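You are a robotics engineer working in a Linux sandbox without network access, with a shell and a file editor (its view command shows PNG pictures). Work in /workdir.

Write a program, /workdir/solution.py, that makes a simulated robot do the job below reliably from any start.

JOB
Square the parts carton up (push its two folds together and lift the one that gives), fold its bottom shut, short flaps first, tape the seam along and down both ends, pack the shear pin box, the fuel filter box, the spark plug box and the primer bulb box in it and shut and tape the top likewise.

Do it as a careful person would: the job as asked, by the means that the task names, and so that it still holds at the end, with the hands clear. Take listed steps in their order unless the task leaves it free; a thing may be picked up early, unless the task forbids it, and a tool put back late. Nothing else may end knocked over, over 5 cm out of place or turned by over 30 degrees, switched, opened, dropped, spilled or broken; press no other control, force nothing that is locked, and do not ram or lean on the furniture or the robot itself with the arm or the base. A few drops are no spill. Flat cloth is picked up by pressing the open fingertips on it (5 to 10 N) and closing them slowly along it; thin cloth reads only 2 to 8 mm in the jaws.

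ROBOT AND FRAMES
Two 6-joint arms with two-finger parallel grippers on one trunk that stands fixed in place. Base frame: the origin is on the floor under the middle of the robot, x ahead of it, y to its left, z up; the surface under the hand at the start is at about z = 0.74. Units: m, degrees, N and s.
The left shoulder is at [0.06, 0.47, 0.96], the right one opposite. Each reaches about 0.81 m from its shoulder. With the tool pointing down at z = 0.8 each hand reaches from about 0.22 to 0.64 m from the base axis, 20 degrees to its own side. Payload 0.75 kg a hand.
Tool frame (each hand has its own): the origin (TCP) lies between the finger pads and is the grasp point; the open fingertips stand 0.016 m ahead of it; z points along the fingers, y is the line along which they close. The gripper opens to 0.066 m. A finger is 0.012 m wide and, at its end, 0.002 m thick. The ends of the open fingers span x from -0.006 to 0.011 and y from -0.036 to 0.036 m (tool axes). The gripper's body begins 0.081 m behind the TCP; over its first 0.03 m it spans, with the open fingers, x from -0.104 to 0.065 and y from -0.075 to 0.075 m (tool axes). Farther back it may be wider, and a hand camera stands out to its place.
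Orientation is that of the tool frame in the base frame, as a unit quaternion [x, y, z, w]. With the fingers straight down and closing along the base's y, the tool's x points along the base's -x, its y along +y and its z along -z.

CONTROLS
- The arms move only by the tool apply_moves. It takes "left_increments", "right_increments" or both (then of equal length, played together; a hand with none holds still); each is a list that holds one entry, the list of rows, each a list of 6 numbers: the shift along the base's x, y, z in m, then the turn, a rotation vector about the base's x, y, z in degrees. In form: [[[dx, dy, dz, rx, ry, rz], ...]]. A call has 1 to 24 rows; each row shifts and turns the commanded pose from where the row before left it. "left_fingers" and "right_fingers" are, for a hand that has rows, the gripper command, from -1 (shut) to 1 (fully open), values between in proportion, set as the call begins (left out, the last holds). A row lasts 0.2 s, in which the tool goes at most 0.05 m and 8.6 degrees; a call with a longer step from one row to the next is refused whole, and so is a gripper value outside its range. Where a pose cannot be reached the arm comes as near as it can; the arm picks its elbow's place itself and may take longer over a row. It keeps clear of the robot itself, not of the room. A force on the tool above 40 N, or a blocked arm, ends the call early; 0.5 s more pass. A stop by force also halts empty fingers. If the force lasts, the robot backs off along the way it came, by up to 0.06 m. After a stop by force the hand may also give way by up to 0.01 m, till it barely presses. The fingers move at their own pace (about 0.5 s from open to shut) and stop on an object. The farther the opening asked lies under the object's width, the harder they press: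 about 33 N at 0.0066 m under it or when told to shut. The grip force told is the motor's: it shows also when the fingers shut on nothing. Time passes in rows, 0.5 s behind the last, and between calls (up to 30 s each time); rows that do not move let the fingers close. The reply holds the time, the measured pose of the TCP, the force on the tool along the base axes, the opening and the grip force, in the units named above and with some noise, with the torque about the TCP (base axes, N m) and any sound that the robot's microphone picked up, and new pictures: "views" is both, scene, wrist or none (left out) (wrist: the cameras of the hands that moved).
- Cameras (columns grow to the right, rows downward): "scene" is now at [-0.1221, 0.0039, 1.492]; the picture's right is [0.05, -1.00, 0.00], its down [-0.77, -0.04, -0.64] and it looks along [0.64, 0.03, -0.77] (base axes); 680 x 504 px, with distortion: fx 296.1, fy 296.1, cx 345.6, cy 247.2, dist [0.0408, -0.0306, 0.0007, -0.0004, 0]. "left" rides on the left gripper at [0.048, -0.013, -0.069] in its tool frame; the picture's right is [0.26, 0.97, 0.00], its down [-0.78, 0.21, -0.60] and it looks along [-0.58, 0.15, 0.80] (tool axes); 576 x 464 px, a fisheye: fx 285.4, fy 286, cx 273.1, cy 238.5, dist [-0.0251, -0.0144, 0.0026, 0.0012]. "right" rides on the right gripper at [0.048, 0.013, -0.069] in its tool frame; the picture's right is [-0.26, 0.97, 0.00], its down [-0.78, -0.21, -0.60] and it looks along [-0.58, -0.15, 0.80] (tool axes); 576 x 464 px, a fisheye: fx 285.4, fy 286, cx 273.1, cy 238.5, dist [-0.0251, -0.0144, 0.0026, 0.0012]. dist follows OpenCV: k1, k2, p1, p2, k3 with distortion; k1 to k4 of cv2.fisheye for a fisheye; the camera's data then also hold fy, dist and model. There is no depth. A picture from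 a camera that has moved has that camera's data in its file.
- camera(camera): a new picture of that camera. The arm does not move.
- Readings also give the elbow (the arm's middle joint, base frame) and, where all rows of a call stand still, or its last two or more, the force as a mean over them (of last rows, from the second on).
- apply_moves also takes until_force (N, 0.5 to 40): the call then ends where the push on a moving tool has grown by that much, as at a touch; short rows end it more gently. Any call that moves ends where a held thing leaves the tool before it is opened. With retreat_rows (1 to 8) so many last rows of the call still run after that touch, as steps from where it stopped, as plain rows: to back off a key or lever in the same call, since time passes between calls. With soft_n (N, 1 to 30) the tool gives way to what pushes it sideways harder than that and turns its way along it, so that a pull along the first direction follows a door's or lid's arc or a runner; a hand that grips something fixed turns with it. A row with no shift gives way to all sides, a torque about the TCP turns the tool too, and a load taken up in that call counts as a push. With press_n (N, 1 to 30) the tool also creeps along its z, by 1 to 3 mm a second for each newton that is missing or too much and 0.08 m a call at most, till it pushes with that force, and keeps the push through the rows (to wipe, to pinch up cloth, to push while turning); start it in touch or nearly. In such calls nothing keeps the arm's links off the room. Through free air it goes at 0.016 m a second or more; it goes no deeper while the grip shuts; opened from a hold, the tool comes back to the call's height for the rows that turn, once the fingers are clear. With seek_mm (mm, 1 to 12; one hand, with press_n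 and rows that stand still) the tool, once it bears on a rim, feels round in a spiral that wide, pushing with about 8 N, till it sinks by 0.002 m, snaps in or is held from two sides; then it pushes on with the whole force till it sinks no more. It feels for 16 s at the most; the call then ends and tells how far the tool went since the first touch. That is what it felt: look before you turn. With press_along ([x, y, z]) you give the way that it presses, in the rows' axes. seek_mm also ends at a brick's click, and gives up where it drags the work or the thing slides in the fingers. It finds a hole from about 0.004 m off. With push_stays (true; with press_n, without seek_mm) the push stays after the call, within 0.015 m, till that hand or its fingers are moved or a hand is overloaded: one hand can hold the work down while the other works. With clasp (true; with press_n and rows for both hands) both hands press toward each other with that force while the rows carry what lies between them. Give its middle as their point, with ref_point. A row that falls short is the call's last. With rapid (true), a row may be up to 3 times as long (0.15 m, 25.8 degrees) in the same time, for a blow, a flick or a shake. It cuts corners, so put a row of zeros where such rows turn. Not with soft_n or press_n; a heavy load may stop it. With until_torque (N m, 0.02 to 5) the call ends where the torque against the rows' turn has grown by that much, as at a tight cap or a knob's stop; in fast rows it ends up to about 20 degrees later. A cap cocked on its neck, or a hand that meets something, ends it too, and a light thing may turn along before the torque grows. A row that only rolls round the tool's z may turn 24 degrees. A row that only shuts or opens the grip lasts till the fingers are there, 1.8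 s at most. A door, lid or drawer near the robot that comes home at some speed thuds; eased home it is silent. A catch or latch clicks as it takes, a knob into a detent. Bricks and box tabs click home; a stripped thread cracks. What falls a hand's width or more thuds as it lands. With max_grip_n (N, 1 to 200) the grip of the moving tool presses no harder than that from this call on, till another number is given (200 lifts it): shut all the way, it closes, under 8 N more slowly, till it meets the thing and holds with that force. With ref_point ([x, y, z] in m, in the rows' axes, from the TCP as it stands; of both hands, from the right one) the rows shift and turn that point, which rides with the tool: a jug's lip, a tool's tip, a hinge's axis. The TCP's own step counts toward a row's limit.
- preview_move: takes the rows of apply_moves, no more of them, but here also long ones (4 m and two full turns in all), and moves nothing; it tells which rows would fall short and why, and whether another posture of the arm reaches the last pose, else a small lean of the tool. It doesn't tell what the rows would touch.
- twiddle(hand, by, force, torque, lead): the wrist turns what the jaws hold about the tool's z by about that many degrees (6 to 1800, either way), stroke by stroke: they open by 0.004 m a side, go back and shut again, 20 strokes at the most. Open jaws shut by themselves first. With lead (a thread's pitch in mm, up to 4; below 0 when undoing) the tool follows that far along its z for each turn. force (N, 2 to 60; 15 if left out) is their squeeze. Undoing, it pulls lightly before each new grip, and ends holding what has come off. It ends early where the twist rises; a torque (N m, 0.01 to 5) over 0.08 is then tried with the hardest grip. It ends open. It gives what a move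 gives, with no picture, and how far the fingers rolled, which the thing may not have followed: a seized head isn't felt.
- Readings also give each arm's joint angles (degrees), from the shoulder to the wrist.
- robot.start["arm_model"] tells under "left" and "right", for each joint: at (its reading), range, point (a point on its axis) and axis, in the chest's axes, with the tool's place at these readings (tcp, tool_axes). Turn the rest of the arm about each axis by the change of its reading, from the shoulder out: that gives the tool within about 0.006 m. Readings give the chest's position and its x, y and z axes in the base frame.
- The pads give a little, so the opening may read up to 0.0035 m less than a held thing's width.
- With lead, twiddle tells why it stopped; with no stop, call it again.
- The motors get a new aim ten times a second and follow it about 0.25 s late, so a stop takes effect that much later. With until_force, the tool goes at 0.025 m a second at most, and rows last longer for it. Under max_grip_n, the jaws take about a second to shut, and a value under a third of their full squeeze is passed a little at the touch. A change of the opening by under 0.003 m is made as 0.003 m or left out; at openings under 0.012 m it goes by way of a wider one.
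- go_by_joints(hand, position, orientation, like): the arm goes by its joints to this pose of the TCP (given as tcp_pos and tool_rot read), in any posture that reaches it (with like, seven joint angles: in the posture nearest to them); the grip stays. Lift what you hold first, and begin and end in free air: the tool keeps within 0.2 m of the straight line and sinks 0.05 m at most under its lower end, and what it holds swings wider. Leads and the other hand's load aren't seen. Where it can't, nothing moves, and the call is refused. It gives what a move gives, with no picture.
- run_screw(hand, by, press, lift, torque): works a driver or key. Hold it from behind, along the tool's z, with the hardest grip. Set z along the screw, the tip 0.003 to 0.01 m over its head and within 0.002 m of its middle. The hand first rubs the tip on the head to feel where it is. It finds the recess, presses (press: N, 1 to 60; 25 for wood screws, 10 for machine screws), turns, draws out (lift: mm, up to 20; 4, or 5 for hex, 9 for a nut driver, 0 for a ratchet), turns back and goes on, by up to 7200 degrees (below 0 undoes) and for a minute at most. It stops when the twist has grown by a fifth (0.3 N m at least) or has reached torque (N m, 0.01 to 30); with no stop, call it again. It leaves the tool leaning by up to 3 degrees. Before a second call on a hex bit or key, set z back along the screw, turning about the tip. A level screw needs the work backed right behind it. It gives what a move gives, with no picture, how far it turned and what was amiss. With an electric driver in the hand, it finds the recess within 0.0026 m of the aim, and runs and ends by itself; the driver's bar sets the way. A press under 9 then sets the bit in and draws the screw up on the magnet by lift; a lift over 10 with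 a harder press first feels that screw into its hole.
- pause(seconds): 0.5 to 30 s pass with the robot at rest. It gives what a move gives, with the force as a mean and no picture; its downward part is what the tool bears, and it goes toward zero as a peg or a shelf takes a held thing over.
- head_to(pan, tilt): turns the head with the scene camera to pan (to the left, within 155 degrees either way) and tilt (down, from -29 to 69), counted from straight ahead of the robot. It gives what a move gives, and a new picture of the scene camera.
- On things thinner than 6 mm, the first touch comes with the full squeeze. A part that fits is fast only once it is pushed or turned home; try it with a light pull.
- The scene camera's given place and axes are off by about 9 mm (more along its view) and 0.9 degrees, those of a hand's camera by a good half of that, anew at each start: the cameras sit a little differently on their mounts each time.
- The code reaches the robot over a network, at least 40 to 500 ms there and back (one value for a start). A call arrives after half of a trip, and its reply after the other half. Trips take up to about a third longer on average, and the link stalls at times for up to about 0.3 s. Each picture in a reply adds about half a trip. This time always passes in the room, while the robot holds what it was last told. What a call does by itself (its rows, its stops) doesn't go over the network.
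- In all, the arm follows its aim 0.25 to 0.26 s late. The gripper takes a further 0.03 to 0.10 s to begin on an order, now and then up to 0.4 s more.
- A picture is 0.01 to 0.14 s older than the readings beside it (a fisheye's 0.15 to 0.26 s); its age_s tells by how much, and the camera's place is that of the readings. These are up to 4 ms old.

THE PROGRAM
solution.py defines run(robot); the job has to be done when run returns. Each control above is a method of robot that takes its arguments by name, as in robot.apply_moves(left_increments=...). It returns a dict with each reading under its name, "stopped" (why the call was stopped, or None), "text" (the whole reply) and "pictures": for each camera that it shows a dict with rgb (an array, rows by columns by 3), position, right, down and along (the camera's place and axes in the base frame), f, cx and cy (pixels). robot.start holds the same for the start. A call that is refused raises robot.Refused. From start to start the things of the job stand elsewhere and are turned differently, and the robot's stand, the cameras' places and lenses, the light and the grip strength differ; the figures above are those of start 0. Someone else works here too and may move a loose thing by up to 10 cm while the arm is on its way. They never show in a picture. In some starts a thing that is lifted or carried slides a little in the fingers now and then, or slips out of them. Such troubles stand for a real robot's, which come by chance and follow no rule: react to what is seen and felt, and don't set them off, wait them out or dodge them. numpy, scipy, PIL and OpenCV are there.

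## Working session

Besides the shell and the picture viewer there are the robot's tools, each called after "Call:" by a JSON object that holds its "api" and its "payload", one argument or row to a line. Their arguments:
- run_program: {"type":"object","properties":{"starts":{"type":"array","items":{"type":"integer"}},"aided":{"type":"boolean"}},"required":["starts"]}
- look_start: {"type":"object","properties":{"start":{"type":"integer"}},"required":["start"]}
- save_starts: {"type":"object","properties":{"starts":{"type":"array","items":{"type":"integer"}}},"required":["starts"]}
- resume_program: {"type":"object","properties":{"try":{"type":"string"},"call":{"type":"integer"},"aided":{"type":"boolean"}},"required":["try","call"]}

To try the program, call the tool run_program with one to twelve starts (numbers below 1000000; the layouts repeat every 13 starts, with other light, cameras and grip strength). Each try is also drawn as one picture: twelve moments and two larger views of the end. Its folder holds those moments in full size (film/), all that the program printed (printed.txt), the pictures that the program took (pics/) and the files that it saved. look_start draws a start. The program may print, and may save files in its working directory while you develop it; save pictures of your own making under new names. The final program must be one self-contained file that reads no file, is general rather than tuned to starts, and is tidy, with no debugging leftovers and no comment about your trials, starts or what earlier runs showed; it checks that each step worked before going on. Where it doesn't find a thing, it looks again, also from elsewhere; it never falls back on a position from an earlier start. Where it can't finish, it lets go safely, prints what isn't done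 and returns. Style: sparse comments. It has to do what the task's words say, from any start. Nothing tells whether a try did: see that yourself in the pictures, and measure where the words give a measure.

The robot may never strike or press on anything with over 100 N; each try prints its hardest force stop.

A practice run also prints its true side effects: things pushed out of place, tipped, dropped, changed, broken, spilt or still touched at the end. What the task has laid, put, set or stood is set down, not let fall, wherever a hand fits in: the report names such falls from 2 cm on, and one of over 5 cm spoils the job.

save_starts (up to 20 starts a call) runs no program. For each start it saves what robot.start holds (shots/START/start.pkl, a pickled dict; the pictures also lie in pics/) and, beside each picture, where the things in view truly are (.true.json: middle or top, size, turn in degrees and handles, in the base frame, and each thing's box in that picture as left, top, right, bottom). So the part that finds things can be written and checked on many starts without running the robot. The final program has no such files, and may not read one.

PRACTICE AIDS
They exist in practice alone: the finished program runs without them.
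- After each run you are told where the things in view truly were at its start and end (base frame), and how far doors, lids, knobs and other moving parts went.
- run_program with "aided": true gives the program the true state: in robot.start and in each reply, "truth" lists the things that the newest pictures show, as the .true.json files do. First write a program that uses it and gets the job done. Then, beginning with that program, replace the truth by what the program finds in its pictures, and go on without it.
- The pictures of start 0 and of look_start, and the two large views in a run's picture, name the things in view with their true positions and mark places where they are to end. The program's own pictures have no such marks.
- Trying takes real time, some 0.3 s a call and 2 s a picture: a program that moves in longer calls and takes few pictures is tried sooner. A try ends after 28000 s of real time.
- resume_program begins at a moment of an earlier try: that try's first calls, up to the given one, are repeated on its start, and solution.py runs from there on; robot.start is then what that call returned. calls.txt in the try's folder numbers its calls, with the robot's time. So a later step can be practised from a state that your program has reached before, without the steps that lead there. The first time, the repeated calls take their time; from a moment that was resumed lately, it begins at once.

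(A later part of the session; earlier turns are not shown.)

```bash
cd /workdir; cat dev/plan.py
```

```text
from copy import copy
from work import *

# ---------------------------------------------------------------- planning


class Rehearsal(Motions):
    """Goes through motions without the robot, noting where they pass and how they strain the arms."""

    def __init__(self, scene):
        self.scene, self.arm, self.held = copy(scene), {h: Arm(h) for h in HANDS}, {h: GUN[:0] for h in HANDS}
        self.scene.boxes = dict(scene.boxes)
        self.passed, self.heard, self.strain, self.put_back = [], [], {}, {}
        for h in HANDS:
            self.arm[h].q = HOME

    def note(self, what, strain):
        self.strain[what] = max(self.strain.get(what, 0), strain)

    def cost(self):
        return sum(s * s for s in self.strain.values())

    def low(self, height):
        balls = np.concatenate(self.passed)
        return balls[balls[:, 2] - balls[:, 3] < self.scene.z + height]

    def passes(self, balls):
        self.passed.append(balls)
        self.note('leaflet', short_of(.025, gaps(self.scene.leaflet, balls).min()))
        for block in self.scene.loose():
            self.note('things', short_of(.006, gaps(block, balls).min()) / 2)
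        self.note('platform', short_of(.02, gaps(PLATFORM, balls).min()))

    def carton_is(self, **changes):
        super().carton_is(**changes)
        carton = self.scene.carton
        panels = carton.panels()
        points = np.concatenate([panels, (panels + np.roll(panels, 1, 1)) / 2]).reshape(-1, 3)
        self.passes(np.c_[points, np.zeros(len(points))])
        self.note('edge', short_of(.03, self.scene.inland(carton.c) - .055))

    def play(self, tracks, *_, **__):
        for h, track in tracks.items():
            arm, q = self.arm[h], np.array(track)[:, :6]
            bodies = np.array([self.body(h, stop) for stop in q])
            self.passes(bodies.reshape(-1, 4))
            self.note('table', short_of(.006, gaps(self.scene.table, bodies[:, -len(GRIPPER) - 4:]).min()))
            self.note('limits', short_of(8, min(map(margin, q))) + 3 * short_of(3, min(map(margin, q))))
            self.note('stretch', short_of(24, q[:, 2].min() - BEND))
            self.note('wrist', max(np.abs(np.diff(q[:, 3], prepend=arm.q[3])).max() - 40, 0) / 20)
            if arm.load[0]:
                torque = max(weight_torques(h, s)[1] + arm.load[0] * norm((forward(h, s)[0] - shoulder(h))[:2]) for s in q)
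                self.note('load', max(torque - 10.3, 0))
                self.note('wrist', 2 * short_of(18, np.abs(q[:, 4]).min()))
            arm.q = q[-1]

    def travel(self, poses, **_):
        for h, to in poses.items():
            self.arm[h].q = self.angles(h, to)
        self.play({h: [self.arm[h].q] for h in poses})

    def anchor(self, hand, q):
        self.arm[hand].q = q

    def trace(self, paths, *_):
        return super().trace(paths, .05, 15)

    def pose(self, hand):
        return self.goal(hand)

    def width(self, hand):
        return 0

    def expect(self, *_):
        pass

    def settle(self, *_, **__):
        pass


def rehearse(scene, act, *args):
    trial = Rehearsal(scene)
    try:
        act(trial, *args)
    except Failed:
        trial.note('reach', 30)
    return trial


def best(scene, act, options, least=100):
    """Of (price, arguments) the arguments that are cheapest, counting the strain of acting on them."""
    chosen = None
    for price, args in sorted(options, key=lambda option: option[0]):
        if price >= least:
            break
        cost = price + rehearse(scene, act, *args).cost()
        if cost < least:
            least, chosen = cost, args
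    return chosen


def places(x, y, yaw, *spans, price=0, more=()):
    """Places round a preferred one, priced by their distance from it."""
    shifts = np.array(list(product(*(range(-n, n + 1) for n in spans))))
    return [(price + .012 * k @ k, (*vec(x, y, yaw) + k * (.015, .02, 8), *more)) for k in shifts]


def apart(points, most=8):
    """The first few of some points that lie apart from each other."""
    for _ in range(most):
        if len(points):
            yield points[0]
            points = points[norm(points - points[0]) > .04]


def setting_up(trial, x, y, yaw, upright):
    trial.carton_is(stance='lying', alpha=0, x=x, y=y, yaw=yaw)
    fingertips = vec(x, y, 0) + np.array(list(product((-.195, .195), (-.036, .036), [0]))) @ rot(Z, yaw).T
    trial.note('overhang', min(short_of(.012, trial.scene.inland(fingertips).min()), 1.2))
    trial.square()
    trial.stand(*upright[:2])


def folding(trial, x, y, yaw, seal):
    trial.carton_is(stance='standing', alpha=38, x=x, y=y, yaw=yaw)
    trial.shear(x, y, yaw)
    trial.fold_short()
    trial.turn_by_flap(*seal)


def sealing(trial, x, y, yaw):
    for stance in ('sitting', 'standing'):
        trial.carton_is(stance=stance, alpha=90, x=x, y=y, yaw=yaw)
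        if stance == 'sitting':
            trial.clasp(x, y, yaw)
            trial.fold_short()
        trial.fold_long()
        trial.holds_gun()
        trial.tape()
        trial.holds_nothing('right')


def lifting(trial, gun):
    trial.scene.gun = gun
    trial.take_gun()
    trial.lay_gun(gun)


def next_drag(scene, to):
    """The longest stroke that drags the gun toward a place."""
    gun = scene.gun
    ways = [(2 * (1 - t) + tilt / 200 + abs(skew) / 20,
             (replace(gun.turned(t * wrap(to.yaw - gun.yaw)), c=gun.c + t * (to.c - gun.c)), aim(skew, tilt)))
            for t in (1, .75, .5, .25) for tilt in range(0, 61, 10) for skew in (0, -8, 8)]
    chosen = best(scene, Motions.drag_gun, ways, 5)
    if not chosen:
        raise Failed('the tape gun is out of reach')
    return chosen


def taking(trial, *grip):
    inhand = trial.take_box(*grip)
    if trial.scene.carton.alpha:
        trial.note('carton', short_of(.03, gaps(trial.scene.carton.bounds(), np.concatenate(trial.passed)).min() + .02))
    return inhand


def shifting(trial, hand, name, box, R, to):
    trial.put_box(hand, name, taking(trial, hand, name, box, R), to, .05)


# where each box is let go, clear of the short flaps' sweep: along the seam, across it, and the height of its bottom
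SLOTS = {'shear pin box': (-.033, .029, .008), 'fuel filter box': (.024, .024, .008),
         'spark plug box': (.014, .019, .044), 'primer bulb box': (-.03, -.037, .014)}


def slot(carton, packer, name, half):
    """The box as it lies in the carton, and the tool's orientation for setting it there."""
    along, across, bottom = SLOTS[name]
    a, m, _ = carton.R.T
    aside, away = -SIDE[packer['primer bulb box']] * across * m, -SIDE[packer[name]] * m
    box = Block(vec(carton.x, carton.y, carton.table + bottom + half[2]) + along * a + aside, rot(Z, heading(away)), half)
    lean = -np.sign(along) * np.clip((abs(along) - .016) / .0014, 0, 9)
    return box, rot(m, lean) @ aim(heading(away), 10 * (aside @ away > 0 and bottom < .02))


def headroom(carton, box):
    return carton.top[2] + .014 - box.c[2] + box.half[2]


def over_slot(carton, box, p, R):
    """From the pose that sets a box in the carton, the pose clear of the flaps where the hand waits."""
    return p + (headroom(carton, box) + .07) * Z, rot(R[:, 1], -20) @ R


def packing(trial, x, y, yaw, packer):
    trial.carton_is(stance='sitting', alpha=90, x=x, y=y, yaw=yaw)
    trial.splay()
    for name, hand in packer.items():
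        box, R = slot(trial.scene.carton, packer, name, vec(*BOXES[name][1]) / 2)
        p = trial.grasp(box, R)[0]
        trial.travel({hand: over_slot(trial.scene.carton, box, p, R)})
        trial.follow({hand: [(p + headroom(trial.scene.carton, box) * Z, R), (p, R)]})


class Plan:
    """Where on the table each part of the job is done, and where the gun and the boxes wait meanwhile."""

    def __init__(self, scene):
        self.bare = copy(scene)
        self.bare.boxes, self.bare.gun = {}, None
        self.seal = self.choose(sealing, places(.41, -.09, -14, 3, 6, 3))
        self.fold = self.choose(folding, places(.39, 0, -90, 3, 6, 2, more=[self.seal]))[:3]
        self.flat = self.choose(setting_up, places(.435, -.03, -90, 4, 6, 4, more=[self.fold]))[:3]
        rows = ('shear pin box', 'primer bulb box'), ('fuel filter box', 'spark plug box')
        nearer = [HANDS[int(sum(scene.boxes[name].c[1] for name in row) < 0)] for row in rows]
        for hands in (nearer, ['left'] * 2, ['right'] * 2):
            self.packer = {name: hand for row, hand in zip(rows, hands) for name in row}
            self.pack = self.choose(packing, places(.385, 0, 0, 3, 6, 3, more=[self.packer]))[:3]
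            self.sweep(scene)
            trial = copy(scene)
            trial.boxes = {}
            for name in BOXES:
                spots = self.spots(trial, name, scene.boxes[name].c)
                if len(spots):
                    trial.boxes[name] = Block(spots[0], np.eye(3), scene.boxes[name].half)
            if len(trial.boxes) == len(BOXES):
                return
        raise Failed('there is no room to lay the boxes aside')

    def choose(self, act, options):
        chosen = best(self.bare, act, options)
        if not chosen:
            raise Failed(f'no place on the table does for the {act.__name__}')
        return chosen

    def sweep(self, scene):
        flat, gun, trial = scene.carton, scene.gun, Rehearsal(self.bare)
        for t in np.linspace(0, 1, 13):
            trial.carton_is(x=flat.x + t * (self.flat[0] - flat.x), y=flat.y + t * (self.flat[1] - flat.y),
                            yaw=flat.yaw + t * wrap(self.flat[2] - flat.yaw))
        setting_up(trial, *self.flat, self.fold)
        folding(trial, *self.fold, self.seal)
        trial.clasp(*self.pack, flip=True)
        trial.splay()
        trial.clasp(*self.seal)
        sealing(trial, *self.seal)
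        low, options = trial.low(.08), []
        for dx, dy, aside in product(np.arange(-.3, .1, .02), np.arange(-.2, .11, .02), (30, 40, 55)):
            c = gun.c + vec(dx, dy, 0)
            self.bare.gun = rest = Gun(c, rot(Z, heading(c - shoulder('right')) - aside), gun.half)
            if scene.inland(c + np.array([ROLL, GRIP + .04 * X]) @ rest.R.T).min() > .025:
                crowded = short_of(.015, min(gaps(part, low).min() for part in self.bare.loose()))
                options.append((3 * np.hypot(dx, dy) + aside / 200 + 2 * crowded ** 2, (rest,)))
        self.bare.gun = None
        self.rest, = self.choose(lifting, options)
        trial.scene.gun = gun
        for to in (self.rest, gun):
            while not trial.scene.gun.near(to, .01, 5):
                trial.drag_gun(*next_drag(trial.scene, to))
        lifting(trial, self.rest)
        self.swept, self.strain = trial.low(.046), trial.strain
        self.open_carton = Carton('sitting', scene.z, *self.pack, left=-50, right=-50)

    def spots(self, scene, name, near):
        """Where a box may wait, the near and roomy places first."""
        points = scene.level(.015)[::4, ::4].reshape(-1, 3)
        points = points[norm(points - shoulder(self.packer[name])) < .65]
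        room = self.parking(scene, name, points)
        return points[room > 0][np.argsort((norm(points - near) - 10 * np.minimum(room, .025))[room > 0])]

    def parking(self, scene, name, points):
        """How much room a box has at each point, to wait there till it is packed; under zero is too little."""
        away = norm((points - shoulder(self.packer[name]))[:, :2])
        room = [(norm(points[:, None, :2] - self.swept[:, :2]) - self.swept[:, 3]).min(1) - .055,
                scene.inland(points) - .04, PLATFORM.distance(points) - .085, .575 - away, away - .23, .74 - np.abs(points[:, 1]),
                self.open_carton.bounds().distance(points) - .11, scene.leaflet.distance(points) - .085,
                (scene.leaflet.c - points) @ scene.leaflet.R[:, 0] + .08]
        room += [2 * (block.distance(points) - .065) for block in scene.loose(name)]
        return np.min(room, 0)

    def shift(self, scene, name):
        """How to move a box to a place to wait, or with the other hand to where its packer reaches it; it ends lying flat."""
        box, packer = scene.boxes[name], self.packer[name]
        grips = [(tilt / 200 + abs(lean) / 25 + (.5 + 9 * box.upright) * (b.half[1] > b.half[0]), b,
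                  rot(b.R[:, 0], lean) @ aim(b.yaw, tilt))
                 for b in box.quarters() if b.half[1] < .028 for tilt in range(0, 61, 15) for lean in (0, -15, 15, -25, 25)]
        points = scene.level(.015)[::6, ::6].reshape(-1, 3)
        room = [block.distance(points) for block in (scene.leaflet, *scene.loose())] + [np.abs(scene.off_flat(points))]
        points = points[(np.min(room, 0) > .05) & (scene.inland(points) > .04) & (points[:, 0] > .3)]
        between = points[np.argsort(np.max([norm(points - shoulder(h)) for h in HANDS], 0))]
        moves = (packer, self.spots(scene, name, box.c)), (HANDS[packer == 'left'], between), (packer, between)
        for least, (hand, spots) in product((3, 12), moves):
            costs = [price + rehearse(scene, taking, hand, name, b, R).cost() for price, b, R in grips]
            ways = [(costs[i] + .05 * k + abs(twist) / 100, (hand, name, *grips[i][1:], to.tipped(tip)))
                    for i in np.argsort(costs)[:5] for k, p in enumerate(apart(spots)) for twist in (0, -40, 40)
                    for to in [scene.resting(*p[:2], heading(p - shoulder(hand)) + twist, grips[i][1].half)]
                    for tip in ((-50, 50) if box.upright else (0,))]
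            chosen = best(scene, shifting, ways, least)
            if chosen:
                return chosen
        raise Failed(f'the {name} is out of reach')
```

```bash
cd /workdir; sed -n 1,300p dev/work.py
```

```text
from contextlib import suppress
from see import *

# ---------------------------------------------------------------- room for the arms

TIP, EDGE = vec(0, 0, .016), vec(-.006, 0, .016)
OPEN, HOVER, HOME = {h: 1 for h in HANDS}, .08, vec(29, -20, 111, 0, 79, 0)
PLATFORM = Block(vec(-.1, 0, .7), np.eye(3), vec(.284, .62, .136))
FINGERS = np.array([(0, s * y, z, r) for s in (-1, 1) for y, z, r in
                    ((.034, .011, .005), (.04, -.015, .013), (.044, -.048, .024))])
GRIPPER = np.array([(x, y, -.086, .014) for x in (-.016, .01) for y in (-.06, 0, .06)]
                   + [(.05, 0, -.08, .018), (-.09, 0, -.118, .034), (0, 0, -.14, .04), (0, 0, -.2, .045)])
GRIP, HANDLE_END = vec(-.058, -.018, 0), HANDLE - .044 * X
GUN = np.array([(*ROLL + p, .03) for p in ring(.026, 6)] + [(*ROLLER + w * Z, .018) for w in (-.012, .012)]
               + [(*HANDLE + u * X, .016) for u in (-.046, -.02, .006, .032)])


def placed(balls, p, R):
    return np.c_[p + balls[:, :3] @ R.T, balls[:, 3]]


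def gaps(block, balls):
    return block.distance(balls[..., :3]) - balls[..., 3]


def short_of(least, value):
    return np.maximum(1 - np.asarray(value) / least, 0)


def touch(point, R, tip=TIP, force=FREE[:3]):
    """The tool pose that has this spot of the fingers at a point and pushes with a force."""
    return point - R @ tip, R, wrench(force, R @ tip)


def solve(hand, first, *later):
    """Joint angles for a pose; the wrist is bent the other way round only if that suits the later poses far better."""
    def room(q):
        least = margin(q)
        for p, R, *_ in later:
            q = inverse(hand, p, R, q)
            least = min(least, margin(q))
        return least

    q = inverse(hand, *first[:2])
    if q is not None and later and min(room(wrap(other_wrist(q))), 25) > room(q) + 8:
        q = wrap(other_wrist(q))
    if margin(q) < 0:
        raise Failed(f'the {hand} hand does not reach {np.round(first[0], 3)}')
    return q


def opening(width):
    return min(width / .033 - 1, 1)


class Hands(Robot):
    """The arms in the scene, with what they hold."""
    scene = None

    def __init__(self, robot):
        super().__init__(robot)
        self.held, self.put_back = {h: GUN[:0] for h in HANDS}, {}

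    def body(self, hand, q):
        p, R, _, at = chain(hand, q[:6])
        forearm = np.c_[at[3] + np.outer((.2, .4, .6, .8), at[2] - at[3]), [.035] * 4]
        return np.r_[placed(np.r_[FINGERS, self.held[hand], GRIPPER], p, R), forearm]

    def both(self, pose, values, **extra):
        self.follow({h: [pose(h, v) for v in values] for h in HANDS}, **extra)

    def spot(self, hand, tip):
        p, R = self.pose(hand)
        return p + R @ tip

    def clearance(self, tracks):
        """The room between the arms at every stop of the tracks, and then that to each thing."""
        n = len(next(iter(tracks.values())))
        bodies = {h: np.array([self.body(h, q) for q in tracks[h]] if h in tracks else [self.body(h, self.arm[h].q)] * n)
                  for h in HANDS}
        left, right = bodies['left'][:, :, None], bodies['right'][:, None]
        room = [(norm(left[..., :3] - right[..., :3]) - left[..., 3] - right[..., 3]).min((1, 2))]
        return room + [gaps(block, bodies[h]).min(1) for h in tracks for block in [PLATFORM, *self.scene.solids()]]

    def crowding(self, tracks):
        return (short_of(.035, self.clearance(tracks)) ** 2).sum()

    def angles(self, hand, to):
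        return solve(hand, to) if isinstance(to, tuple) else to

    def go_home(self, *hands):
        self.travel({h: HOME for h in hands}, hold=0)

    def route(self, goal):
        """The tracks to these joint angles that keep best clear."""
        now, home = {h: self.arm[h].q for h in goal}, {h: HOME for h in goal}

        def raised(stop):
            return {h: q - vec(0, 14, 0, 0, 0, 0) for h, q in stop.items()}

        def tracks(stops):
            legs = [self.between(a, b) for a, b in zip([now] + stops, stops)]
            return {h: np.concatenate([leg[h] for leg in legs]) for h in goal}

        detours = [[], [raised(goal)], [raised(now), raised(goal)], [raised(now), home, raised(goal)]]
        return min((tracks(stops + [goal]) for stops in detours),
                   key=lambda t: self.crowding(t) + .01 * sum(map(len, t.values())))

    def travel(self, poses, **extra):
        """Through free air to poses or joint angles; an idle hand makes way."""
        goal = {h: self.angles(h, to) for h, to in poses.items()}
        idle = [h for h in HANDS if h not in goal and not self.arm[h].push.any() and not len(self.held[h])]
        if idle and self.clearance(self.route(goal))[0].min() < .05:
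            self.play(self.route({h: HOME for h in idle}), hold=0)
        tracks = self.route(goal)
        bends = np.array([np.r_[self.arm[h].q[4], track[:, 4]] for h, track in tracks.items()])
        straight = np.flatnonzero((np.abs(bends[bends.min(1) * bends.max(1) < 0, 1:]) < 16).any(0))
        if len(straight):  # only a move by joints takes a wrist through its straight position
            first, last = straight[0], min(straight[-1] + 1, bends.shape[1] - 2)
            if first:
                self.play({h: track[:first] for h, track in tracks.items()}, hold=0)
            for h, track in tracks.items():
                self.anchor(h, track[last])
            tracks = {h: track[last:] for h, track in tracks.items()}
        self.play(tracks, **extra)
        if any(self.joints(h)[4] * q[4] < -200 for h, q in goal.items()):
            raise Failed('a wrist is bent the wrong way')

    def viewpoint(self, hand, target, head, dip=50, far=.36):
        R = aim(head, 65 - dip)
        return target - far * aim(head, 90 - dip)[:, 2] - R @ vec(.048, 0, -.069), R

    def watch(self, target, hands=HANDS, dip=50, far=.36):
        """Pictures of a place, each hand looking from its own side."""
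        poses = {}
        for h in hands:
            head = heading(target - shoulder(h))
            for lower, back in product(range(dip, 20, -8), (far, far + .08, far + .16)):
                q = inverse(h, *self.viewpoint(h, target, head - 12 * SIDE[h], lower, back))
                if margin(q) > 8 and q[2] > 30:
                    poses[h] = q
                    break
        if not poses:
            return []
        self.travel(poses, fingers={h: 1 for h in poses})
        return self.look(*poses)

    def face(self, target, normal):
        """A picture of a wall, from as nearly in front of it as a hand can get."""
        options = []
        for h, aside, dip, far in product(HANDS, range(-80, 81, 10), range(20, 71, 10), (.18, .24)):
            q = inverse(h, *self.viewpoint(h, target, heading(-normal) + aside, dip, far))
            if margin(q) > 8 and q[2] > 30:
                room = min(gaps(block, self.body(h, q)).min() for block in [PLATFORM, *self.scene.solids()])
                options.append((min(cosd(aside) * cosd(dip), .75) + .002 * dip + .01 * (h == 'right') - (room < .03), h, q))
        _, h, q = max(options, key=lambda option: option[0])
        self.travel({other: q if other == h else HOME for other in HANDS}, fingers=OPEN)
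        return self.look(h)


# ---------------------------------------------------------------- motions

def gun_frame(head, pitch):
    """The gun on edge, pointing along a heading and pitched up from level."""
    return rot(Z, head) @ rot(Y, -pitch) @ frame(Y, X)


# slanting along the handle, the pads hold the gun against twisting
GUN_GRIP = aim(0, 40, 180)


class Motions(Hands):
    """The single steps of the job. Each leaves in the scene what it expects to have done."""

    def expect(self, holds, complaint):
        if not holds:
            raise Failed(complaint)

    def carton_is(self, **changes):
        self.scene.carton = replace(self.scene.carton, **changes)

    def holds_nothing(self, hand):
        self.held[hand], self.arm[hand].load = GUN[:0], Arm.load
        self.put_back.pop(hand, None)

    def pinch(self, *hands):
        self.play({h: [self.arm[h].q] for h in hands}, fingers={h: -1 for h in hands}, hold=4, max_grip_n=200)
        self.expect(all(.0008 < self.width(h) < .009 for h in hands), 'the fingers missed the flap')

    def let_go(self, *hands, to=.3):
        self.play({h: [self.arm[h].q] for h in hands}, fingers={h: to for h in hands}, hold=4, max_grip_n=200)

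    def grasp(self, box, R):
        return touch(box.c + (box.half[2] - .014) * Z, R)[:2]

    def box_below(self, h, name):
        return self.scene.boxes[name]

    def take_box(self, h, name, box, R):
        """Returns the box as it lies in the tool's frame."""
        self.scene.boxes[name] = box
        p = self.grasp(box, R)[0]
        self.travel({h: (p + HOVER * Z, R)}, fingers={h: 1}, hold=0)
        self.scene.handled = name
        self.move(h, p + .035 * Z)
        seen = self.box_below(h, name)
        p, R = self.grasp(seen, seen.R @ box.R.T @ R)
        self.move(h, p + .025 * Z, R, grip=opening(2 * seen.half[1] + .02))
        self.settle(h)
        self.move(h, p, step=.008)
        self.settle(h)
        self.move(h, grip=-1, max_grip_n=12, hold=10)
        self.expect(abs(self.width(h) - 2 * seen.half[1]) < .008, f'the fingers missed the {name}')
        p, R = self.pose(h)
        inhand = Block((seen.c - p) @ R * (1, 0, 1), R.T @ seen.R, seen.half)
        self.held[h] = np.c_[inhand.c + (inhand.corners() - inhand.c) * .7, [.006] * 8]
        self.shift(h, .06 * Z, hold=0)
        return inhand

    def holding(self, inhand, box):
        """The tool pose that brings a held box to this place."""
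        R = box.R @ inhand.R.T
        return box.c - R @ inhand.c, R

    def put_box(self, h, name, inhand, box, above):
        p, R = self.holding(inhand, box)
        self.move(h, p + above * Z, R)
        self.settle(h)
        self.move(h, p + .002 * Z, step=.01)
        self.let_go(h, to=opening(self.width(h) + .014))
        self.holds_nothing(h)
        self.move(h, p + above * box.R[:, 2], hold=0)
        self.scene.boxes[name], self.scene.handled = box, None

    def slide(self, hands, x, y, yaw):
        """Drag the flat carton under the fingertips; it takes two hands to turn it."""
        flat = self.scene.carton
        twist, way = wrap(yaw - flat.yaw), vec(x - flat.x, y - flat.y, 0)
        across = rot(Z, 90 - twist / 2)[:, 0]
        radius = min(vec(.14, .09) / (np.abs(across @ rot(Z, flat.yaw))[:2] + 1e-6)) * (len(hands) - 1)

        def pose(h, t, up=0, force=0):
            point = vec(flat.x, flat.y, flat.table + .011 + up) + t * way + rot(Z, t * twist) @ across * radius * SIDE[h]
            drag = unit(way + np.cross(Z, across) * np.radians(twist) * radius * SIDE[h]) * (0 < t < 1)
            return touch(point, aim(heading(point - shoulder(h)), 25, 150), EDGE, force * (.45 * drag - Z))

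        self.travel({h: pose(h, 0, .06) for h in hands}, fingers={h: -1 for h in hands}, hold=0)
        self.follow({h: [pose(h, 0, .01)] for h in hands})
        self.settle(*hands)
        self.follow({h: [pose(h, t, 0, 7) for t in np.linspace(0, 1, 12)] for h in hands}, step=.012)
        self.follow({h: [pose(h, 1), pose(h, 1, .06)] for h in hands}, hold=0)
        self.carton_is(x=x, y=y, yaw=yaw)

    def square(self, above=.003, end=104):
        """Push the two folds together and lift the one that gives, with the left hand as a stop."""
        tube = self.scene.carton
        c, e, fold = vec(tube.x, tube.y, 0), tube.R[:, 0], .1 + .07 * cosd(tube.alpha)
        hinge = c + (.2 - fold) * e
        tilt, rise = {'left': 45, 'right': 30}, {'left': .002, 'right': above}
        level = {h: tube.table + .012 * sind(tilt[h]) for h in HANDS}

        def beside(h, gap, up, force=0, lean=0):
            point = c - SIDE[h] * (fold + gap) * e + (level[h] + up) * Z
            return touch(point, aim(heading(SIDE[h] * e), tilt[h] + lean), EDGE, -force * Z)

        def arc(angle, radius=.128):
            point = hinge + (tube.table + .004) * Z + radius * (cosd(angle) * e + sind(angle) * Z)
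            return touch(point, aim(heading(-e), tilt['right']), EDGE)

        self.travel({h: beside(h, .022, .07) for h in HANDS}, fingers=OPEN, hold=0)
        self.both(lambda h, up: beside(h, .022, up), [.008])
        self.settle(*HANDS)
        self.both(lambda h, force: beside(h, .022, -.002, force), [0, 5], step=.005, hold=3)
        level = {h: self.spot(h, EDGE)[2] for h in HANDS}
        if level['right'] < level['left'] - .0075:  # beyond the table's edge
            level['right'] = level['left'] - .003
        felt = np.mean([level[h] - .012 * sind(tilt[h]) for h in HANDS])
        self.scene.z = np.clip(felt, tube.table - .004, tube.table + .005)
        self.both(lambda h, up: beside(h, .014, rise[h] + up), [.004, 0])
        self.settle(*HANDS, within=.0008)
        self.both(lambda h, gap: beside(h, gap, rise[h]), [.004, -.011 if tube.alpha < 8 else 0], step=.005)
        angles = np.r_[max(tube.alpha - 15, 5):end:5, end]
        self.follow({'right': [arc(a) for a in angles[angles < 60]]}, step=.005, hold=0)
        self.expect(norm(self.pose('right')[0] - self.goal('right')[0]) < .032, 'the fold does not give')
        self.move('left', *beside('left', -.005, .005, 0, 9), hold=0)
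        self.follow({'right': [arc(a) for a in angles[angles >= 60]]}, step=.005, hold=15)
        for alpha in (end, 45):
            x, y = (hinge + (.07 * cosd(alpha) - .1) * e)[:2]
            self.carton_is(table=self.scene.z, x=x, y=y, alpha=alpha)
        self.follow({'right': [arc(a) for a in (92, 80, 68, 56, 44)] + [arc(36, .15), arc(36, .19), arc(48, .24)]},
                    step=.01, hold=0)
        self.follow({'left': [beside('left', .015, .012, 0, 9), beside('left', .04, .1)]}, hold=0)

    def stand(self, x, y, bend=40, slant=25):
        """Take the tube by the near flap of its upper wall and stand it on its far end."""
        tube, h = self.scene.carton, 'right'
        e, n = tube.R[:, 0], tube.R[:, 2]
        root = .048 * n + (.002 + .07 * sind(tube.alpha)) * Z + .07 * cosd(tube.alpha) * e

        def pose(t, up=0):
```

```bash
cd /workdir; cat dev/y1.py; cat dev/drive.py; cat dev/post.py; grep -n "def inland" -A12 dev/see.py; grep -n "class Carton" -A75 dev/see.py
```

```text
"""resume an unaided run: state from its post.pkl"""
from drive import *
import drive,inspect,textwrap,work,core
from PIL import Image
def setup(b,run,place,**carton):
    cal,scene,P,gun=pickle.load(open(f'/workdir/runs/{run}/post.pkl','rb'))
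    b.scene,b.plan,b.gun_place=scene,P,gun; scene.gun=P.rest; scene.boxes={}
    scene.carton=b.last_seen=replace(Carton('sitting',scene.z,*place,left=-48,right=-48),**carton)
    for h,(o,m) in zip(HANDS,cal): b.arm[h].offset,b.arm[h].mount=o,m; b.resync(h); b.anchor(h,b.arm[h].q)
def flaps(b):
    T=b.api.fresh; return ' '.join(f"{k[0]}{T[k]['now']:.0f}" for k in sorted(T) if k.endswith('top flap'))+' '+str(T.get('inside',{}).get('top',''))+str(T.get('inside',{}).get('yaw',''))
def chunked(b,name,n=5,cams=('scene',),lines=None):
    """split the calls of a motion, with pictures and readings between"""
    call=Robot.call
    def c(self,what,**k):
        fr=[f for f in inspect.stack(0)[1:8] if f.function==name]
        if self is not b or what!='apply_moves' or not fr or lines and not lines(fr[0]): return call(self,what,**k)
        keys=[x for x in k if x.endswith('increments')]; N=len(k[keys[0]][0])
        if np.abs(k[keys[0]]).sum()<.01: n_=N
        else: n_=n
        for i in range(0,N,n_):
            r=call(self,what,**{**k,**{x:[k[x][0][i:i+n_]] for x in keys}}); C=b.scene.carton; o=''
            for h in HANDS: o+=f" {h[0]}{((b.spot(h,TIP)-C.top)@C.R*1e3).round().astype(int)} F{(r[h+'_force']@C.R).round().astype(int)} w{b.width(h)*1e3:.0f}/{r[h+'_gripper_force']:.0f}"
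            T={}
            for cam in cams: Image.fromarray(b.api.camera(camera=cam)['pictures'][cam]['rgb']).save(f'c{b.api.n:04d}_{cam}.png'); T.update(b.api.fresh)
            b.api.fresh=T; log(f'[{b.api.n}] {fr[0].lineno}',o,flaps(b))
            if r['stopped']: break
        return r
    Job.call=c
def a1027(b):
    setup(b,'110_start1027',(.383,-.052,-21.4)); chunked(b,'fold_short',6,('scene','left'),lambda f:'travel' not in [g.function for g in inspect.stack(0)[1:8]]); b.fold_short(); b.see_carton('short','left','right')
def boxes(b,tag):
    vs=b.watch(b.scene.carton.c,['left'],74,.3); Image.fromarray(vs[0].rgb).save(f'top{b.api.n:04d}.png'); T=b.api.fresh; C=b.scene.carton; i=T.get('inside')
    log(tag,flaps(b),*[f"{n[:5]}{((np.array(T[n]['centre'])-(i['top'] if i else C.c))@C.R*1e3).round().astype(int)}t{T[n].get('tilt')}" for n in BOXES if n in T])
def b1027(b):
    setup(b,'110_start1027',(.383,-.052,-21.4)); FILM[:]=['sitting','clasp']; VERB[0]=1
    chunked(b,'clasp',8,('scene',),lambda f:'linspace' in ''.join(open(f.filename).readlines()[f.lineno-1:f.lineno]))
    b.shut_short(); boxes(b,'after'); b.see_carton('left','right'); b.fold_long(); b.see_carton(hands=['right']); shot(b,'end')
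def a1033(b,n=6):
    setup(b,'110_start1033',(.411,.003,-20.5),short=89); VERB[0]=1
    chunked(b,'fold_long',n,('scene',),lambda f:'travel' not in [g.function for g in inspect.stack(0)[1:8]]); b.fold_long(); b.see_carton(hands=['right'])
"""dev driver: CFG file decides where to resume; checkpoints after each step"""
import glob,traceback,sys
from dbg import *
import job,plan,work,see,unfold
from job import *
STRICT.clear()
def f3(c): return f"{c.stance[:3]} ({c.x*1e3:.0f},{c.y*1e3:.0f},{c.yaw:.1f}) a{c.alpha:.0f} s{c.short:.0f} l{c.left:.0f} r{c.right:.0f}"
SAID=[0]
def say(*a):
    log('   >',f'[{BOT[0].api.n}]',*a); SAID[0]+=1
    if SAID[0]>14: raise KeyError('too many retries')
job.print=say
_fc=Scene.fit_carton
BOT=[None]; VERB=[0]
def fit_carton(self,views,guess,*free):
    c,s=_fc(self,views,guess,*free); b=BOT[0]; T=b.api.truth
    g=lambda *ns:'/'.join(f"{T[n]['now']:.0f}" if n in T else '?' for n in ns); e='top' if c.stance=='sitting' else 'bottom'
    log(f'   [{b.api.n}] fit {f3(c)} d({(c.x-guess.x)*1e3:.0f},{(c.y-guess.y)*1e3:.0f},{c.yaw-guess.yaw:.1f}) q{s:.2f} | a{g("left wall")} s{g(f"left {e} flap",f"right {e} flap")} l{g(f"front {e} flap",f"back {e} flap")}') if VERB[0] or 'short' in free or s<.92 or np.hypot(c.x-guess.x,c.y-guess.y)>.008 or abs(c.yaw-guess.yaw)>3 else 0
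    pickle.dump((views,guess,free,c,dict(T)),open(f'fit{b.api.n:04d}.pkl','wb'))
    return c,s
Scene.fit_carton=fit_carton
_it=Job.is_taped
def tabs(scene,views,c):
    a=c.R[:,0]; lid=c.top+.004*Z
    s=lambda f:''.join('#' if k else '.' for k in f)
    return ' '.join([s(scene.tape_on(views,lid+LONG*o-.002*Z,-Z,o,.07)[::2]) for o in (a,-a)]+[f'{scene.tape_on(views,lid-.09*a,a,Z,.18).mean():.2f}'])
def is_taped(self):
    from PIL import Image
    r=_it(self); c=self.scene.carton; pickle.dump((self.views,c,self.scene),open(f'walls{self.api.n}.pkl','wb'))
    log(f'   [{self.api.n}] taped',r,tabs(self.scene,self.views,c),''.join(w[0] for l in self.heard for w in l[7:].split(', '))[-40:]); self.heard.clear()
    Image.fromarray(unfold.unfold(self.views,c)).save(f'walls{self.api.n}.png'); return r
Job.is_taped=is_taped
_sh=Job.see_held
def see_held(self,h,name,inhand):
    look=self.look; got=[]
    self.look=lambda *a: got.extend(look(*a)) or got
    try:
        r=_sh(self,h,name,inhand); d=(r.c-inhand.c)*1e3; w=turn_of(r.R@inhand.R.T)[1]
        if r is inhand or norm(d)>3.5 or abs(w)>4: log(f'   [{self.api.n}] held',name[:5],'unseen' if r is inhand else (d.round(),round(w)))
        return r
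    finally: del self.look; pickle.dump((got,name,inhand,self.scene),open(f'held{self.api.n}.pkl','wb'))
Job.see_held=see_held
_ip=Scene.is_packed
def is_packed(self,name,views,box):
    from PIL import Image
    b=BOT[0]; r=_ip(self,name,views,box); pickle.dump((name,views,box,self),open(f'in{b.api.n}.pkl','wb')); Image.fromarray(views[0].rgb).save(f'in{b.api.n}.png')
    t=b.api.truth.get(name); c=b.api.truth.get('inside')
    if t and c:
        d=(np.array(t['centre'])-np.array(c['top']))@self.carton.R-(box.c-self.carton.c)@self.carton.R
        log(f'   [{b.api.n}] in',name[:5],r,(d[:2]*1e3).round(),round((t['centre'][2]-.74-box.half[2])*1e3),round(wrap(t['yaw']-box.yaw,180)),t.get('tilt',''))
    return r
Scene.is_packed=is_packed
import hashlib,copy as _copy
LOOKS=[]; _look=Robot.look
def look(self,*hands):
    vs=_look(self,*hands); o=[]
    for v in vs: w=_copy.copy(v); w.rgb=hashlib.md5(np.ascontiguousarray(v.rgb)).hexdigest(); o.append(w)
    s=self.scene; LOOKS.append((self.api.n,o,s and (s.carton,s.gun,dict(s.boxes),s.z))); return vs
Robot.look=look
def looks(run):
    """{call: (views, scene)} of an earlier run"""
    from PIL import Image
    d='/workdir/runs/'+run; L,scene=pickle.load(open(d+'/looks.pkl','rb')); pics={}; out={}
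    for f in glob.glob(d+'/pics/*.png'): a=np.array(Image.open(f).convert('RGB')); pics[hashlib.md5(a).hexdigest()]=a
    for n,vs,st in L:
        for v in vs: v.rgb=pics.get(v.rgb)
        s=_copy.copy(scene)
        if st: s.carton,s.gun,s.boxes,s.z=st
        out[n]=vs,s
    return out
def run(robot):
    cfg=json.load(open('/workdir/dev/cfg.json')); b=BOT[0]=Job(Spy(robot)); first=0
    S=int(os.getcwd().split('start')[-1].split('_')[0])
    try: go(b,cfg,S)
    except Exception as e:
        log('FAILED',WHAT[0],'|',e,'|',' < '.join(f'{t.name}:{t.lineno}' for t in traceback.extract_tb(e.__traceback__)[::-1][:6])); shot(b,'fail'); brief(b,'at')
    finally: pickle.dump((LOOKS,b.scene),open('looks.pkl','wb'))
WHAT=['']
def go(b,cfg,S):
    first=0
    FILM[:]=cfg.get('film',[])
    if cfg.get('pre'): exec(cfg['pre'],{**globals(),'b':b,'S':S})
    if cfg.get('cal'):
        d='/workdir/runs/009_start0' if S==0 else f'/workdir/runs/052_start{S}'
        b.arm,b.api.n,b.api.truth,_=pickle.load(open(d+'/ck_cal.pkl','rb'))
        from data import load
        v,T,cal,pts=load(S)
        for h in HANDS: b.arm[h].q=b.arm[h].q-b.arm[h].offset
        b.take_stock(v,cal,pts); first=1; save(b,1)
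    elif cfg.get('run'):
        first=cfg['step']; st,b.api.n,b.api.truth=pickle.load(open(f"/workdir/runs/{cfg['run']}_start{S}/ck{cfg.get('ck',first):02d}.pkl",'rb'))
        b.__dict__.update(st)
        if cfg.get('replan'): exec(cfg['replan'])
    for i,(what,act,*args) in enumerate(b.steps()):
        if i<first: continue
        if i>=cfg.get('stop',99): break
        WHAT[0]=what; act(*args)
        save(b,i+1,what)
        if cfg.get('snap',1) and i>0 and (i>=6 or cfg.get('snap')==2): shot(b,f'{i:02d}')
def shot(b,tag):
    from PIL import Image
    Image.fromarray(b.api.camera(camera='scene')['pictures']['scene']['rgb']).save(f's{b.api.n:04d}_{tag}_scene.png')
def save(b,i,what=''):
    b.call('pause',seconds=.5)
    pickle.dump(({k:v for k,v in b.__dict__.items() if k not in('api','reply','views','put_back')},b.api.n,b.api.truth),open(f'ck{i:02d}.pkl','wb'))
    open('ck.txt','a').write(f"{i}:{b.api.n} "); log(f"ck{i} {b.api.n}") if i in (1,5,7,10,13,15,19,22,24) or VERB[0] else 0
    if i==1:
        P=b.plan; f=lambda p:f'({p[0]:.3f},{p[1]:.3f},{p[2]:.0f})'
        log('   flat',f(P.flat),'fold',f(P.fold),'seal',f(P.seal),'pack',f(P.pack),''.join(h[0] for h in P.packer.values()),'rest',((P.rest.c-b.gun_place.c)[:2]*100).round().astype(int),round(P.rest.yaw),{k:round(float(v),1) for k,v in P.strain.items() if v>.3})
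def once(b):
    p=Job.persist; Job.persist=lambda s,a,d,tries=3,hands=HANDS:p(s,a,d,1 if hands is HANDS else tries,hands)
def trace_tape(b,cams=('left','right')):
    """log every play while the gun is held"""
    import inspect
    from PIL import Image
    play=Robot.play
    def p(self,tracks,*a,**k):
        n0=len(self.heard); play(self,tracks,*a,**k)
        if self is b and any(f.function.startswith('tape') for f in inspect.stack()[1:6]):
            c=b.scene.carton; grip=GUN_GRIP; top=c.top+.002*Z
            o=[]
            for P,R in (b.pose('right'),b.goal('right')):
                r=(P+R@((ROLLER-GRIP)@grip)-top)@c.R; u=(R@grip.T)[:,0]@c.R
                o.append(f"s{r[0]*1e3:.0f} m{r[1]*1e3:.0f} z{r[2]*1e3:.0f} p{np.degrees(np.arctan2(u[2],-u[0])):.0f}")
            l=(b.spot('left',TIP)-top)@c.R
            if 'right' in tracks or VERB[0]: log(f"   [{b.api.n}] {o[0]} | {o[1]} F{np.round(b.reply['right_force']@c.R).astype(int)} w{b.width('right')*1e3:.1f} {' '.join(x[7:] for x in self.heard[n0:])}")
            if cams and 'right' in tracks and abs(int(o[0].split()[0][1:]))<135 and int(o[0].split()[2][1:])<-25:
                vs=b.look(*cams); pickle.dump((vs,c),open(f'tp{b.api.n:04d}.pkl','wb'))
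                for v in vs: Image.fromarray(v.rgb).save(f'tp{b.api.n:04d}_{v.hand}.png')
    Job.play=p
def film(b,name,first=0):
    """a scene picture and the carton's true pose after every play within a motion"""
    import inspect
    play=Robot.play; n=[0]
    def p(self,tracks,*a,**k):
        play(self,tracks,*a,**k)
        if self is b and any(f.function==name for f in inspect.stack(0)[1:6]):
            n[0]+=1
            if n[0]>first:
                shot(b,name); T=b.api.fresh; w=next((T[k] for k in T if k.endswith('wall')),{}); i=T.get('inside',{})
                log(f"   [{b.api.n}]",i.get('top'),i.get('yaw'),np.round(w.get('axis',0),2),*[f"{k[0]}{k.split()[1][0]}{T[k]['now']:.0f}" for k in T if k.endswith('flap') and abs(T[k]['now'])>3],*[f"{h[0]} e{((b.pose(h)[0]-b.goal(h)[0])*1e3).round().astype(int)} w{b.width(h)*1e3:.1f}" for h in tracks])
    Job.play=p
import inspect
_call=Robot.call; FILM=[]
def call(self,name,**k):
    """every call goes to trace.txt; a scene picture after stops and in the motions named in FILM"""
    r=_call(self,name,**k)
    if self is BOT[0] and name!='pause':
        st=[f for f in inspect.stack(0)[1:10] if f.function not in('play','follow','both','move','travel','shift','roll','mind_stop')]
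        where='<'.join(f'{f.function}:{f.lineno}' for f in st[:2]); j=lambda v:','.join(str(int(round(x))) for x in v); o=f"[{self.api.n}] {where}"
        for h in HANDS:
            if h+'_increments' in k or k.get('hand')==h:
                o+=f" |{h[0]} q{j(self.joints(h))} e{j((self.pose(h)[0]-self.goal(h)[0])*1e3)} F{j(r[h+'_force'])} w{self.width(h)*1e3:.1f}"
        if st[0].function in('tape','meet_wall','along_lid') and 'right_increments' in k:
            c=self.scene.carton; o+=' '+'/'.join(j(((P+R@((ROLLER-GRIP)@GUN_GRIP)-c.top-.002*Z)@c.R)*1e3) for P,R in (self.pose('right'),self.goal('right')))
        o+=' '+' '.join(l[7:] for l in r['text'].splitlines() if l.startswith('heard'))
        odd=r['stopped'] or 'out of reach' in r['text']
        if odd: log('     ',o)
        if odd or st[0].function in FILM and self.scene.carton.stance in FILM:
            shot(self,st[0].function); T=self.api.fresh; i=T.get('inside',{})
            o+=f" || {i.get('top')} {i.get('yaw')} "+' '.join(f"{k[0]}{k.split()[1][0]}{T[k]['now']:.0f}" for k in T if k.endswith('flap') and abs(T[k]['now'])>3 and (k.split()[1]=='top')==(self.scene.carton.stance=='sitting'))
        open('trace.txt','a').write(o+'\n')
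    return r
Robot.call=call
"""rebuild calibrated views, scene and plan of an unaided run from its pictures"""
import glob,json,os,pickle,sys
from PIL import Image
from job import *
def load(run):
    d='/workdir/runs/'+run; f=d+'/post.pkl'; S=int(run.split('start')[-1].split('_')[0])
    st=pickle.load(open(f'/workdir/shots/{S}/start.pkl','rb'))
    seat={h:View(h,st['pictures'][h],st).seat for h in HANDS}
    V={}
    for p in sorted(glob.glob(d+'/pics/*.png')):
        n,h=os.path.basename(p)[:-4].split('_'); n=int(n)
        if h=='scene' or n==0: continue
        j=json.load(open(p[:-4]+'.json')); j['rgb']=np.array(Image.open(p).convert('RGB')); j['position']=np.array(j['position'])
        A=Rotation.from_matrix(np.column_stack([j[k] for k in('right','down','along')])).as_matrix(); R=A@seat[h][1].T; P=j['position']-R@seat[h][0]
        q=inverse(h,P,R)
        if q is None: continue
        V[n]=View(h,j,{h+'_tcp_pos':P,h+'_tool_rot':Rotation.from_matrix(R).as_quat(),h+'_joint angles':np.insert(q,2,0),h+'_gripper_width':.066})
    first=[V[n] for n in sorted(V)[:20]]
    if os.path.exists(f): cal,scene,plan,gun=pickle.load(open(f,'rb'))
    else:
        cal,pts=calibrate(first); scene=Scene(first,pts); scene.carton=scene.find_flat(first); scene.z=scene.carton.table
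        gun=scene.gun=scene.find_gun(first)
        for n in BOXES: scene.boxes[n]=scene.find_box(n,first)
        plan=Plan(scene); pickle.dump((cal,scene,plan,gun),open(f,'wb'))
    for v in V.values(): v.place(*cal[HANDS.index(v.hand)])
    return V,cal,scene,plan,gun
def f3(c): return f"{c.stance[:3]} ({c.x*1e3:.0f},{c.y*1e3:.0f},{c.yaw:.1f}) a{c.alpha:.0f} s{c.short:.0f} l{c.left:.0f} r{c.right:.0f}"
259:    def inland(self, points):
260-        """How far inside the table's edge."""
261-        return (self.table.half - np.abs((points - self.table.c) @ self.table.R))[..., :2].min(-1)
262-
263-    def off_flat(self, points):
264-        """How far beside the carton; under zero is on it while it lies flat."""
265-        if self.carton.alpha:
266-            return np.maximum(self.carton.bounds().distance(points), 0)
267-        return Block(self.carton.c, rot(Z, self.carton.yaw), vec(.171, .117, 1)).distance(points)
268-
269-    def resting(self, x, y, yaw, half):
270-        return Block(vec(x, y, self.z + half[2] + .008 * (self.off_flat(vec(x, y, self.z)) < 0)), rot(Z, yaw), half)
271-
60:class Carton:
61-    """The tube of four walls: lying on a long wall, standing on its flaps, or sitting on its shut bottom."""
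62-    stance: str
63-    table: float
64-    x: float
65-    y: float
66-    yaw: float
67-    alpha: float = 90
68-    short: float = 0
69-    left: float = 0
70-    right: float = 0
71-
72-    @property
73-    def c(self):
74-        rise = {'lying': .004 + .07 * sind(self.alpha), 'standing': .119, 'sitting': .05}[self.stance]
75-        return vec(self.x, self.y, self.table + rise)
76-
77-    @property
78-    def R(self):
79-        """Along the long walls, across them, and along the tube toward the end that is worked on."""
80-        return rot(Z, self.yaw) @ rot(X, 90 * (self.stance == 'lying'))
81-
82-    @property
83-    def top(self):
84-        return self.c + HIGH * Z
85-
86-    def near(self, place, within=.015, angle=6):
87-        return norm(self.c[:2] - place[:2]) < within and abs(wrap(self.yaw - place[2])) < angle
88-
89-    def panels(self):
90-        b = vec(cosd(self.alpha), sind(self.alpha), 0)
91-        across, below = vec(b[1], -b[0], 0), 90 * (self.stance == 'sitting')
92-        out = []
93-        for mid, half, inward, hinge, angle in ((LONG * X, WIDE * b, -across, HIGH - .004, self.short),
94-                                                (-LONG * X, WIDE * b, across, HIGH - .004, self.short),
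95-                                                (WIDE * b, LONG * X, -Y, HIGH, self.left),
96-                                                (-WIDE * b, LONG * X, Y, HIGH, self.right)):
97-            ends = np.array([half, -half])
98-            out.append(mid + np.r_[ends + hinge * Z, ends[::-1] - hinge * Z])
99-            for s, bend in ((1, angle), (-1, below)):
100-                root = mid + .95 * ends + s * hinge * Z
101-                out.append(np.r_[root, root[::-1] + FLAP * (s * cosd(bend) * Z + sind(bend) * inward)])
102-        return self.c + np.array(out) @ self.R.T
103-
104-    def bounds(self):
105-        local = self.panels().reshape(-1, 3) @ self.R
106-        return Block(self.R @ (local.max(0) + local.min(0)) / 2, self.R, np.ptp(local, axis=0) / 2)
107-
108-
109-def flat_carton(x, y, yaw, z):
110-    return [Block(vec(x, y, z + .004), rot(Z, yaw), vec(.171, .117, .004)).corners()]
111-
112-
113-def lying_gun(x, y, yaw, z, flipped=False):
114-    return [vec(x, y, z + .029) + part @ rot(Z, yaw).T for part in (RED_WHEN_FLIPPED if flipped else GUN_PARTS)]
115-
116-
117-def ring(r, n=14):
118-    return r * np.array([[cosd(a), sind(a), 0] for a in np.arange(n) * 360 / n])
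119-
120-
121-ROLL, ROLLER, HANDLE = vec(.037, .0105, 0), vec(.141, -.05, 0), vec(-.0936, -.018, 0)
122-GUN_PARTS = [ROLL + np.r_[ring(.052) - .024 * Z, ring(.052) + .024 * Z], HANDLE + CORNERS * (.06, .0115, .013)]
123-RED_WHEN_FLIPPED = [vec(.037, -.0465, .022) - ring(.036)[:8], GUN_PARTS[1]]
124-
125-
126-# ---------------------------------------------------------------- vision
127-
128-# direction in the plane of log(red / green) and log(green / blue), its spread, and the least saturation
129-HUES = {'card': (57, 15, .18), 'tape': (59, 12, .68), 'green': (143, 25, .3), 'yellow': (79, 11, .65),
130-        'blue': (228, 28, .22), 'red': (16, 21, .5), 'gun': (34, 38, .5)}
131-
132-
133-def colours(rgb, table):
134-    """Hue, saturation and brightness, measured against the table's colour."""
135-    level = np.log((rgb.astype(np.float32) + 8) / (np.float32(table) + 8))
```

```bash
cd /workdir; grep -n "def play" -A62 dev/core.py; grep -n "def move" -A22 dev/core.py; grep -n "^def aim" -A8 dev/core.py
```

```text
284:    def play(self, tracks, fingers=None, hold=2, **extra):
285-        """Run joint tracks of equal length together."""
286-        aims = {}
287-        for h, track in tracks.items():
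288-            arm, aims[h] = self.arm[h], []
289-            for stop in track:
290-                q, arm.push = stop[:6], stop[6:] if len(stop) > 6 else FREE
291-                arm.way = np.clip(arm.way + (q - arm.q) / .15, -1, 1)
292-                arm.q = q
293-                aims[h].append(arm.command(q, arm.way))
294-            aims[h] += aims[h][-1:] * (hold - 1) + [arm.command(arm.q, 0)] * (hold > 0)
295-        rows = {h: [] for h in tracks}
296-        for step in zip(*aims.values()):
297-            moves = {}
298-            for h, (p, R) in zip(aims, step):
299-                arm = self.arm[h]
300-                moves[h] = np.r_[p - arm.sent[0], turn_of(R @ arm.sent[1].T)]
301-                arm.sent = p, R
302-            n = 1 + int(max(max(norm(m[:3]) / .049, norm(m[3:]) / 8.5) for m in moves.values()))
303-            for h in rows:
304-                rows[h] += [(moves[h] / n).tolist()] * n
305-        grips = {h + '_fingers': float(v) for h, v in (fingers or {}).items()}
306-        for i in range(0, len(rows[h]), 24):
307-            self.call('apply_moves', **{h + '_increments': [r[i:i + 24]] for h, r in rows.items()}, **grips, **extra)
308-            self.mind_stop(*tracks)
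309-
310-    def trace(self, paths, step=.02, spin=6):
311-        """Joint tracks along straight lines through each hand's poses, which may carry a push."""
312-        q, push = {h: self.arm[h].q for h in paths}, {h: self.arm[h].push for h in paths}
313-        tracks = {h: [] for h in paths}
314-        for poses in zip(*paths.values()):
315-            legs = {}
316-            for h, (p, R, *rest) in zip(paths, poses):
317-                p0, R0 = forward(h, q[h])
318-                legs[h] = p0, R0, p - p0, turn_of(R @ R0.T), (rest[0] if rest else FREE) - push[h]
319-            n = 1 + int(max(max(norm(d) / step, norm(w) / spin, norm(f[:3]) / 3)
320-                            for _, _, d, w, f in legs.values()) - 1e-6)
321-            for h, (p0, R0, d, w, f) in legs.items():
322-                for t in np.arange(1, n + 1) / n:
323-                    q[h], push[h] = inverse(h, p0 + t * d, turn(t * w) @ R0, q[h]), push[h] + f / n
324-                    if margin(q[h]) < 0:
325-                        raise Failed(f'the {h} hand does not reach {np.round(p0 + t * d, 3)}')
326-                    tracks[h].append(np.r_[q[h], push[h]])
327-        return tracks
328-
329-    def follow(self, paths, step=.02, spin=6, **extra):
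330-        self.play(self.trace(paths, step, spin), **extra)
331-
332-    def move(self, hand, p=None, R=None, push=FREE, grip=None, **extra):
333-        p0, R0 = self.goal(hand)
334-        pose = p0 if p is None else p, R0 if R is None else R, push
335-        self.follow({hand: [pose]}, fingers=None if grip is None else {hand: grip}, **extra)
336-
337-    def shift(self, hand, by, **extra):
338-        self.move(hand, self.goal(hand)[0] + by, **extra)
339-
340-    def between(self, start, goal):
341-        """Tracks that run straight in joint space."""
342-        n = 1 + int(max((np.abs(q - start[h]) / vec(4, 4, 5, 7, 7, 8)).max() for h, q in goal.items()))
343-        return {h: np.linspace(start[h], q, n + 1)[1:] for h, q in goal.items()}
344-
345-    def settle(self, *hands, within=.001):
346-        """Trim the command till hands that hang free are where they should be."""
332:    def move(self, hand, p=None, R=None, push=FREE, grip=None, **extra):
333-        p0, R0 = self.goal(hand)
334-        pose = p0 if p is None else p, R0 if R is None else R, push
335-        self.follow({hand: [pose]}, fingers=None if grip is None else {hand: grip}, **extra)
336-
337-    def shift(self, hand, by, **extra):
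338-        self.move(hand, self.goal(hand)[0] + by, **extra)
339-
340-    def between(self, start, goal):
341-        """Tracks that run straight in joint space."""
342-        n = 1 + int(max((np.abs(q - start[h]) / vec(4, 4, 5, 7, 7, 8)).max() for h, q in goal.items()))
343-        return {h: np.linspace(start[h], q, n + 1)[1:] for h, q in goal.items()}
344-
345-    def settle(self, *hands, within=.001):
346-        """Trim the command till hands that hang free are where they should be."""
347-        for _ in range(3):
348-            off = [h for h in hands if norm(self.pose(h)[0] - self.goal(h)[0]) > within]
349-            if not off:
350-                return
351-            for h in off:
352-                arm = self.arm[h]
353-                miss = inverse(h, *self.goal(h), arm.q) - inverse(h, *self.pose(h), arm.q)
354-                arm.way = np.clip(miss / .1, -1, 1)
74:def aim(head, tilt=0, roll=0):
75-    """Tool tilted from straight down toward a heading, then rolled about its own axis."""
76-    return rot(Z, head) @ rot(Y, -tilt) @ DOWN @ rot(Z, roll)
77-
78-
79-# ---------------------------------------------------------------- arm model
80-
81-UPPER, BEND, FORE, HAND = np.hypot(.3, .06), np.degrees(np.arctan2(.06, .3)), .3, .1997
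82-LEVEL = frame(X, -Z)
```

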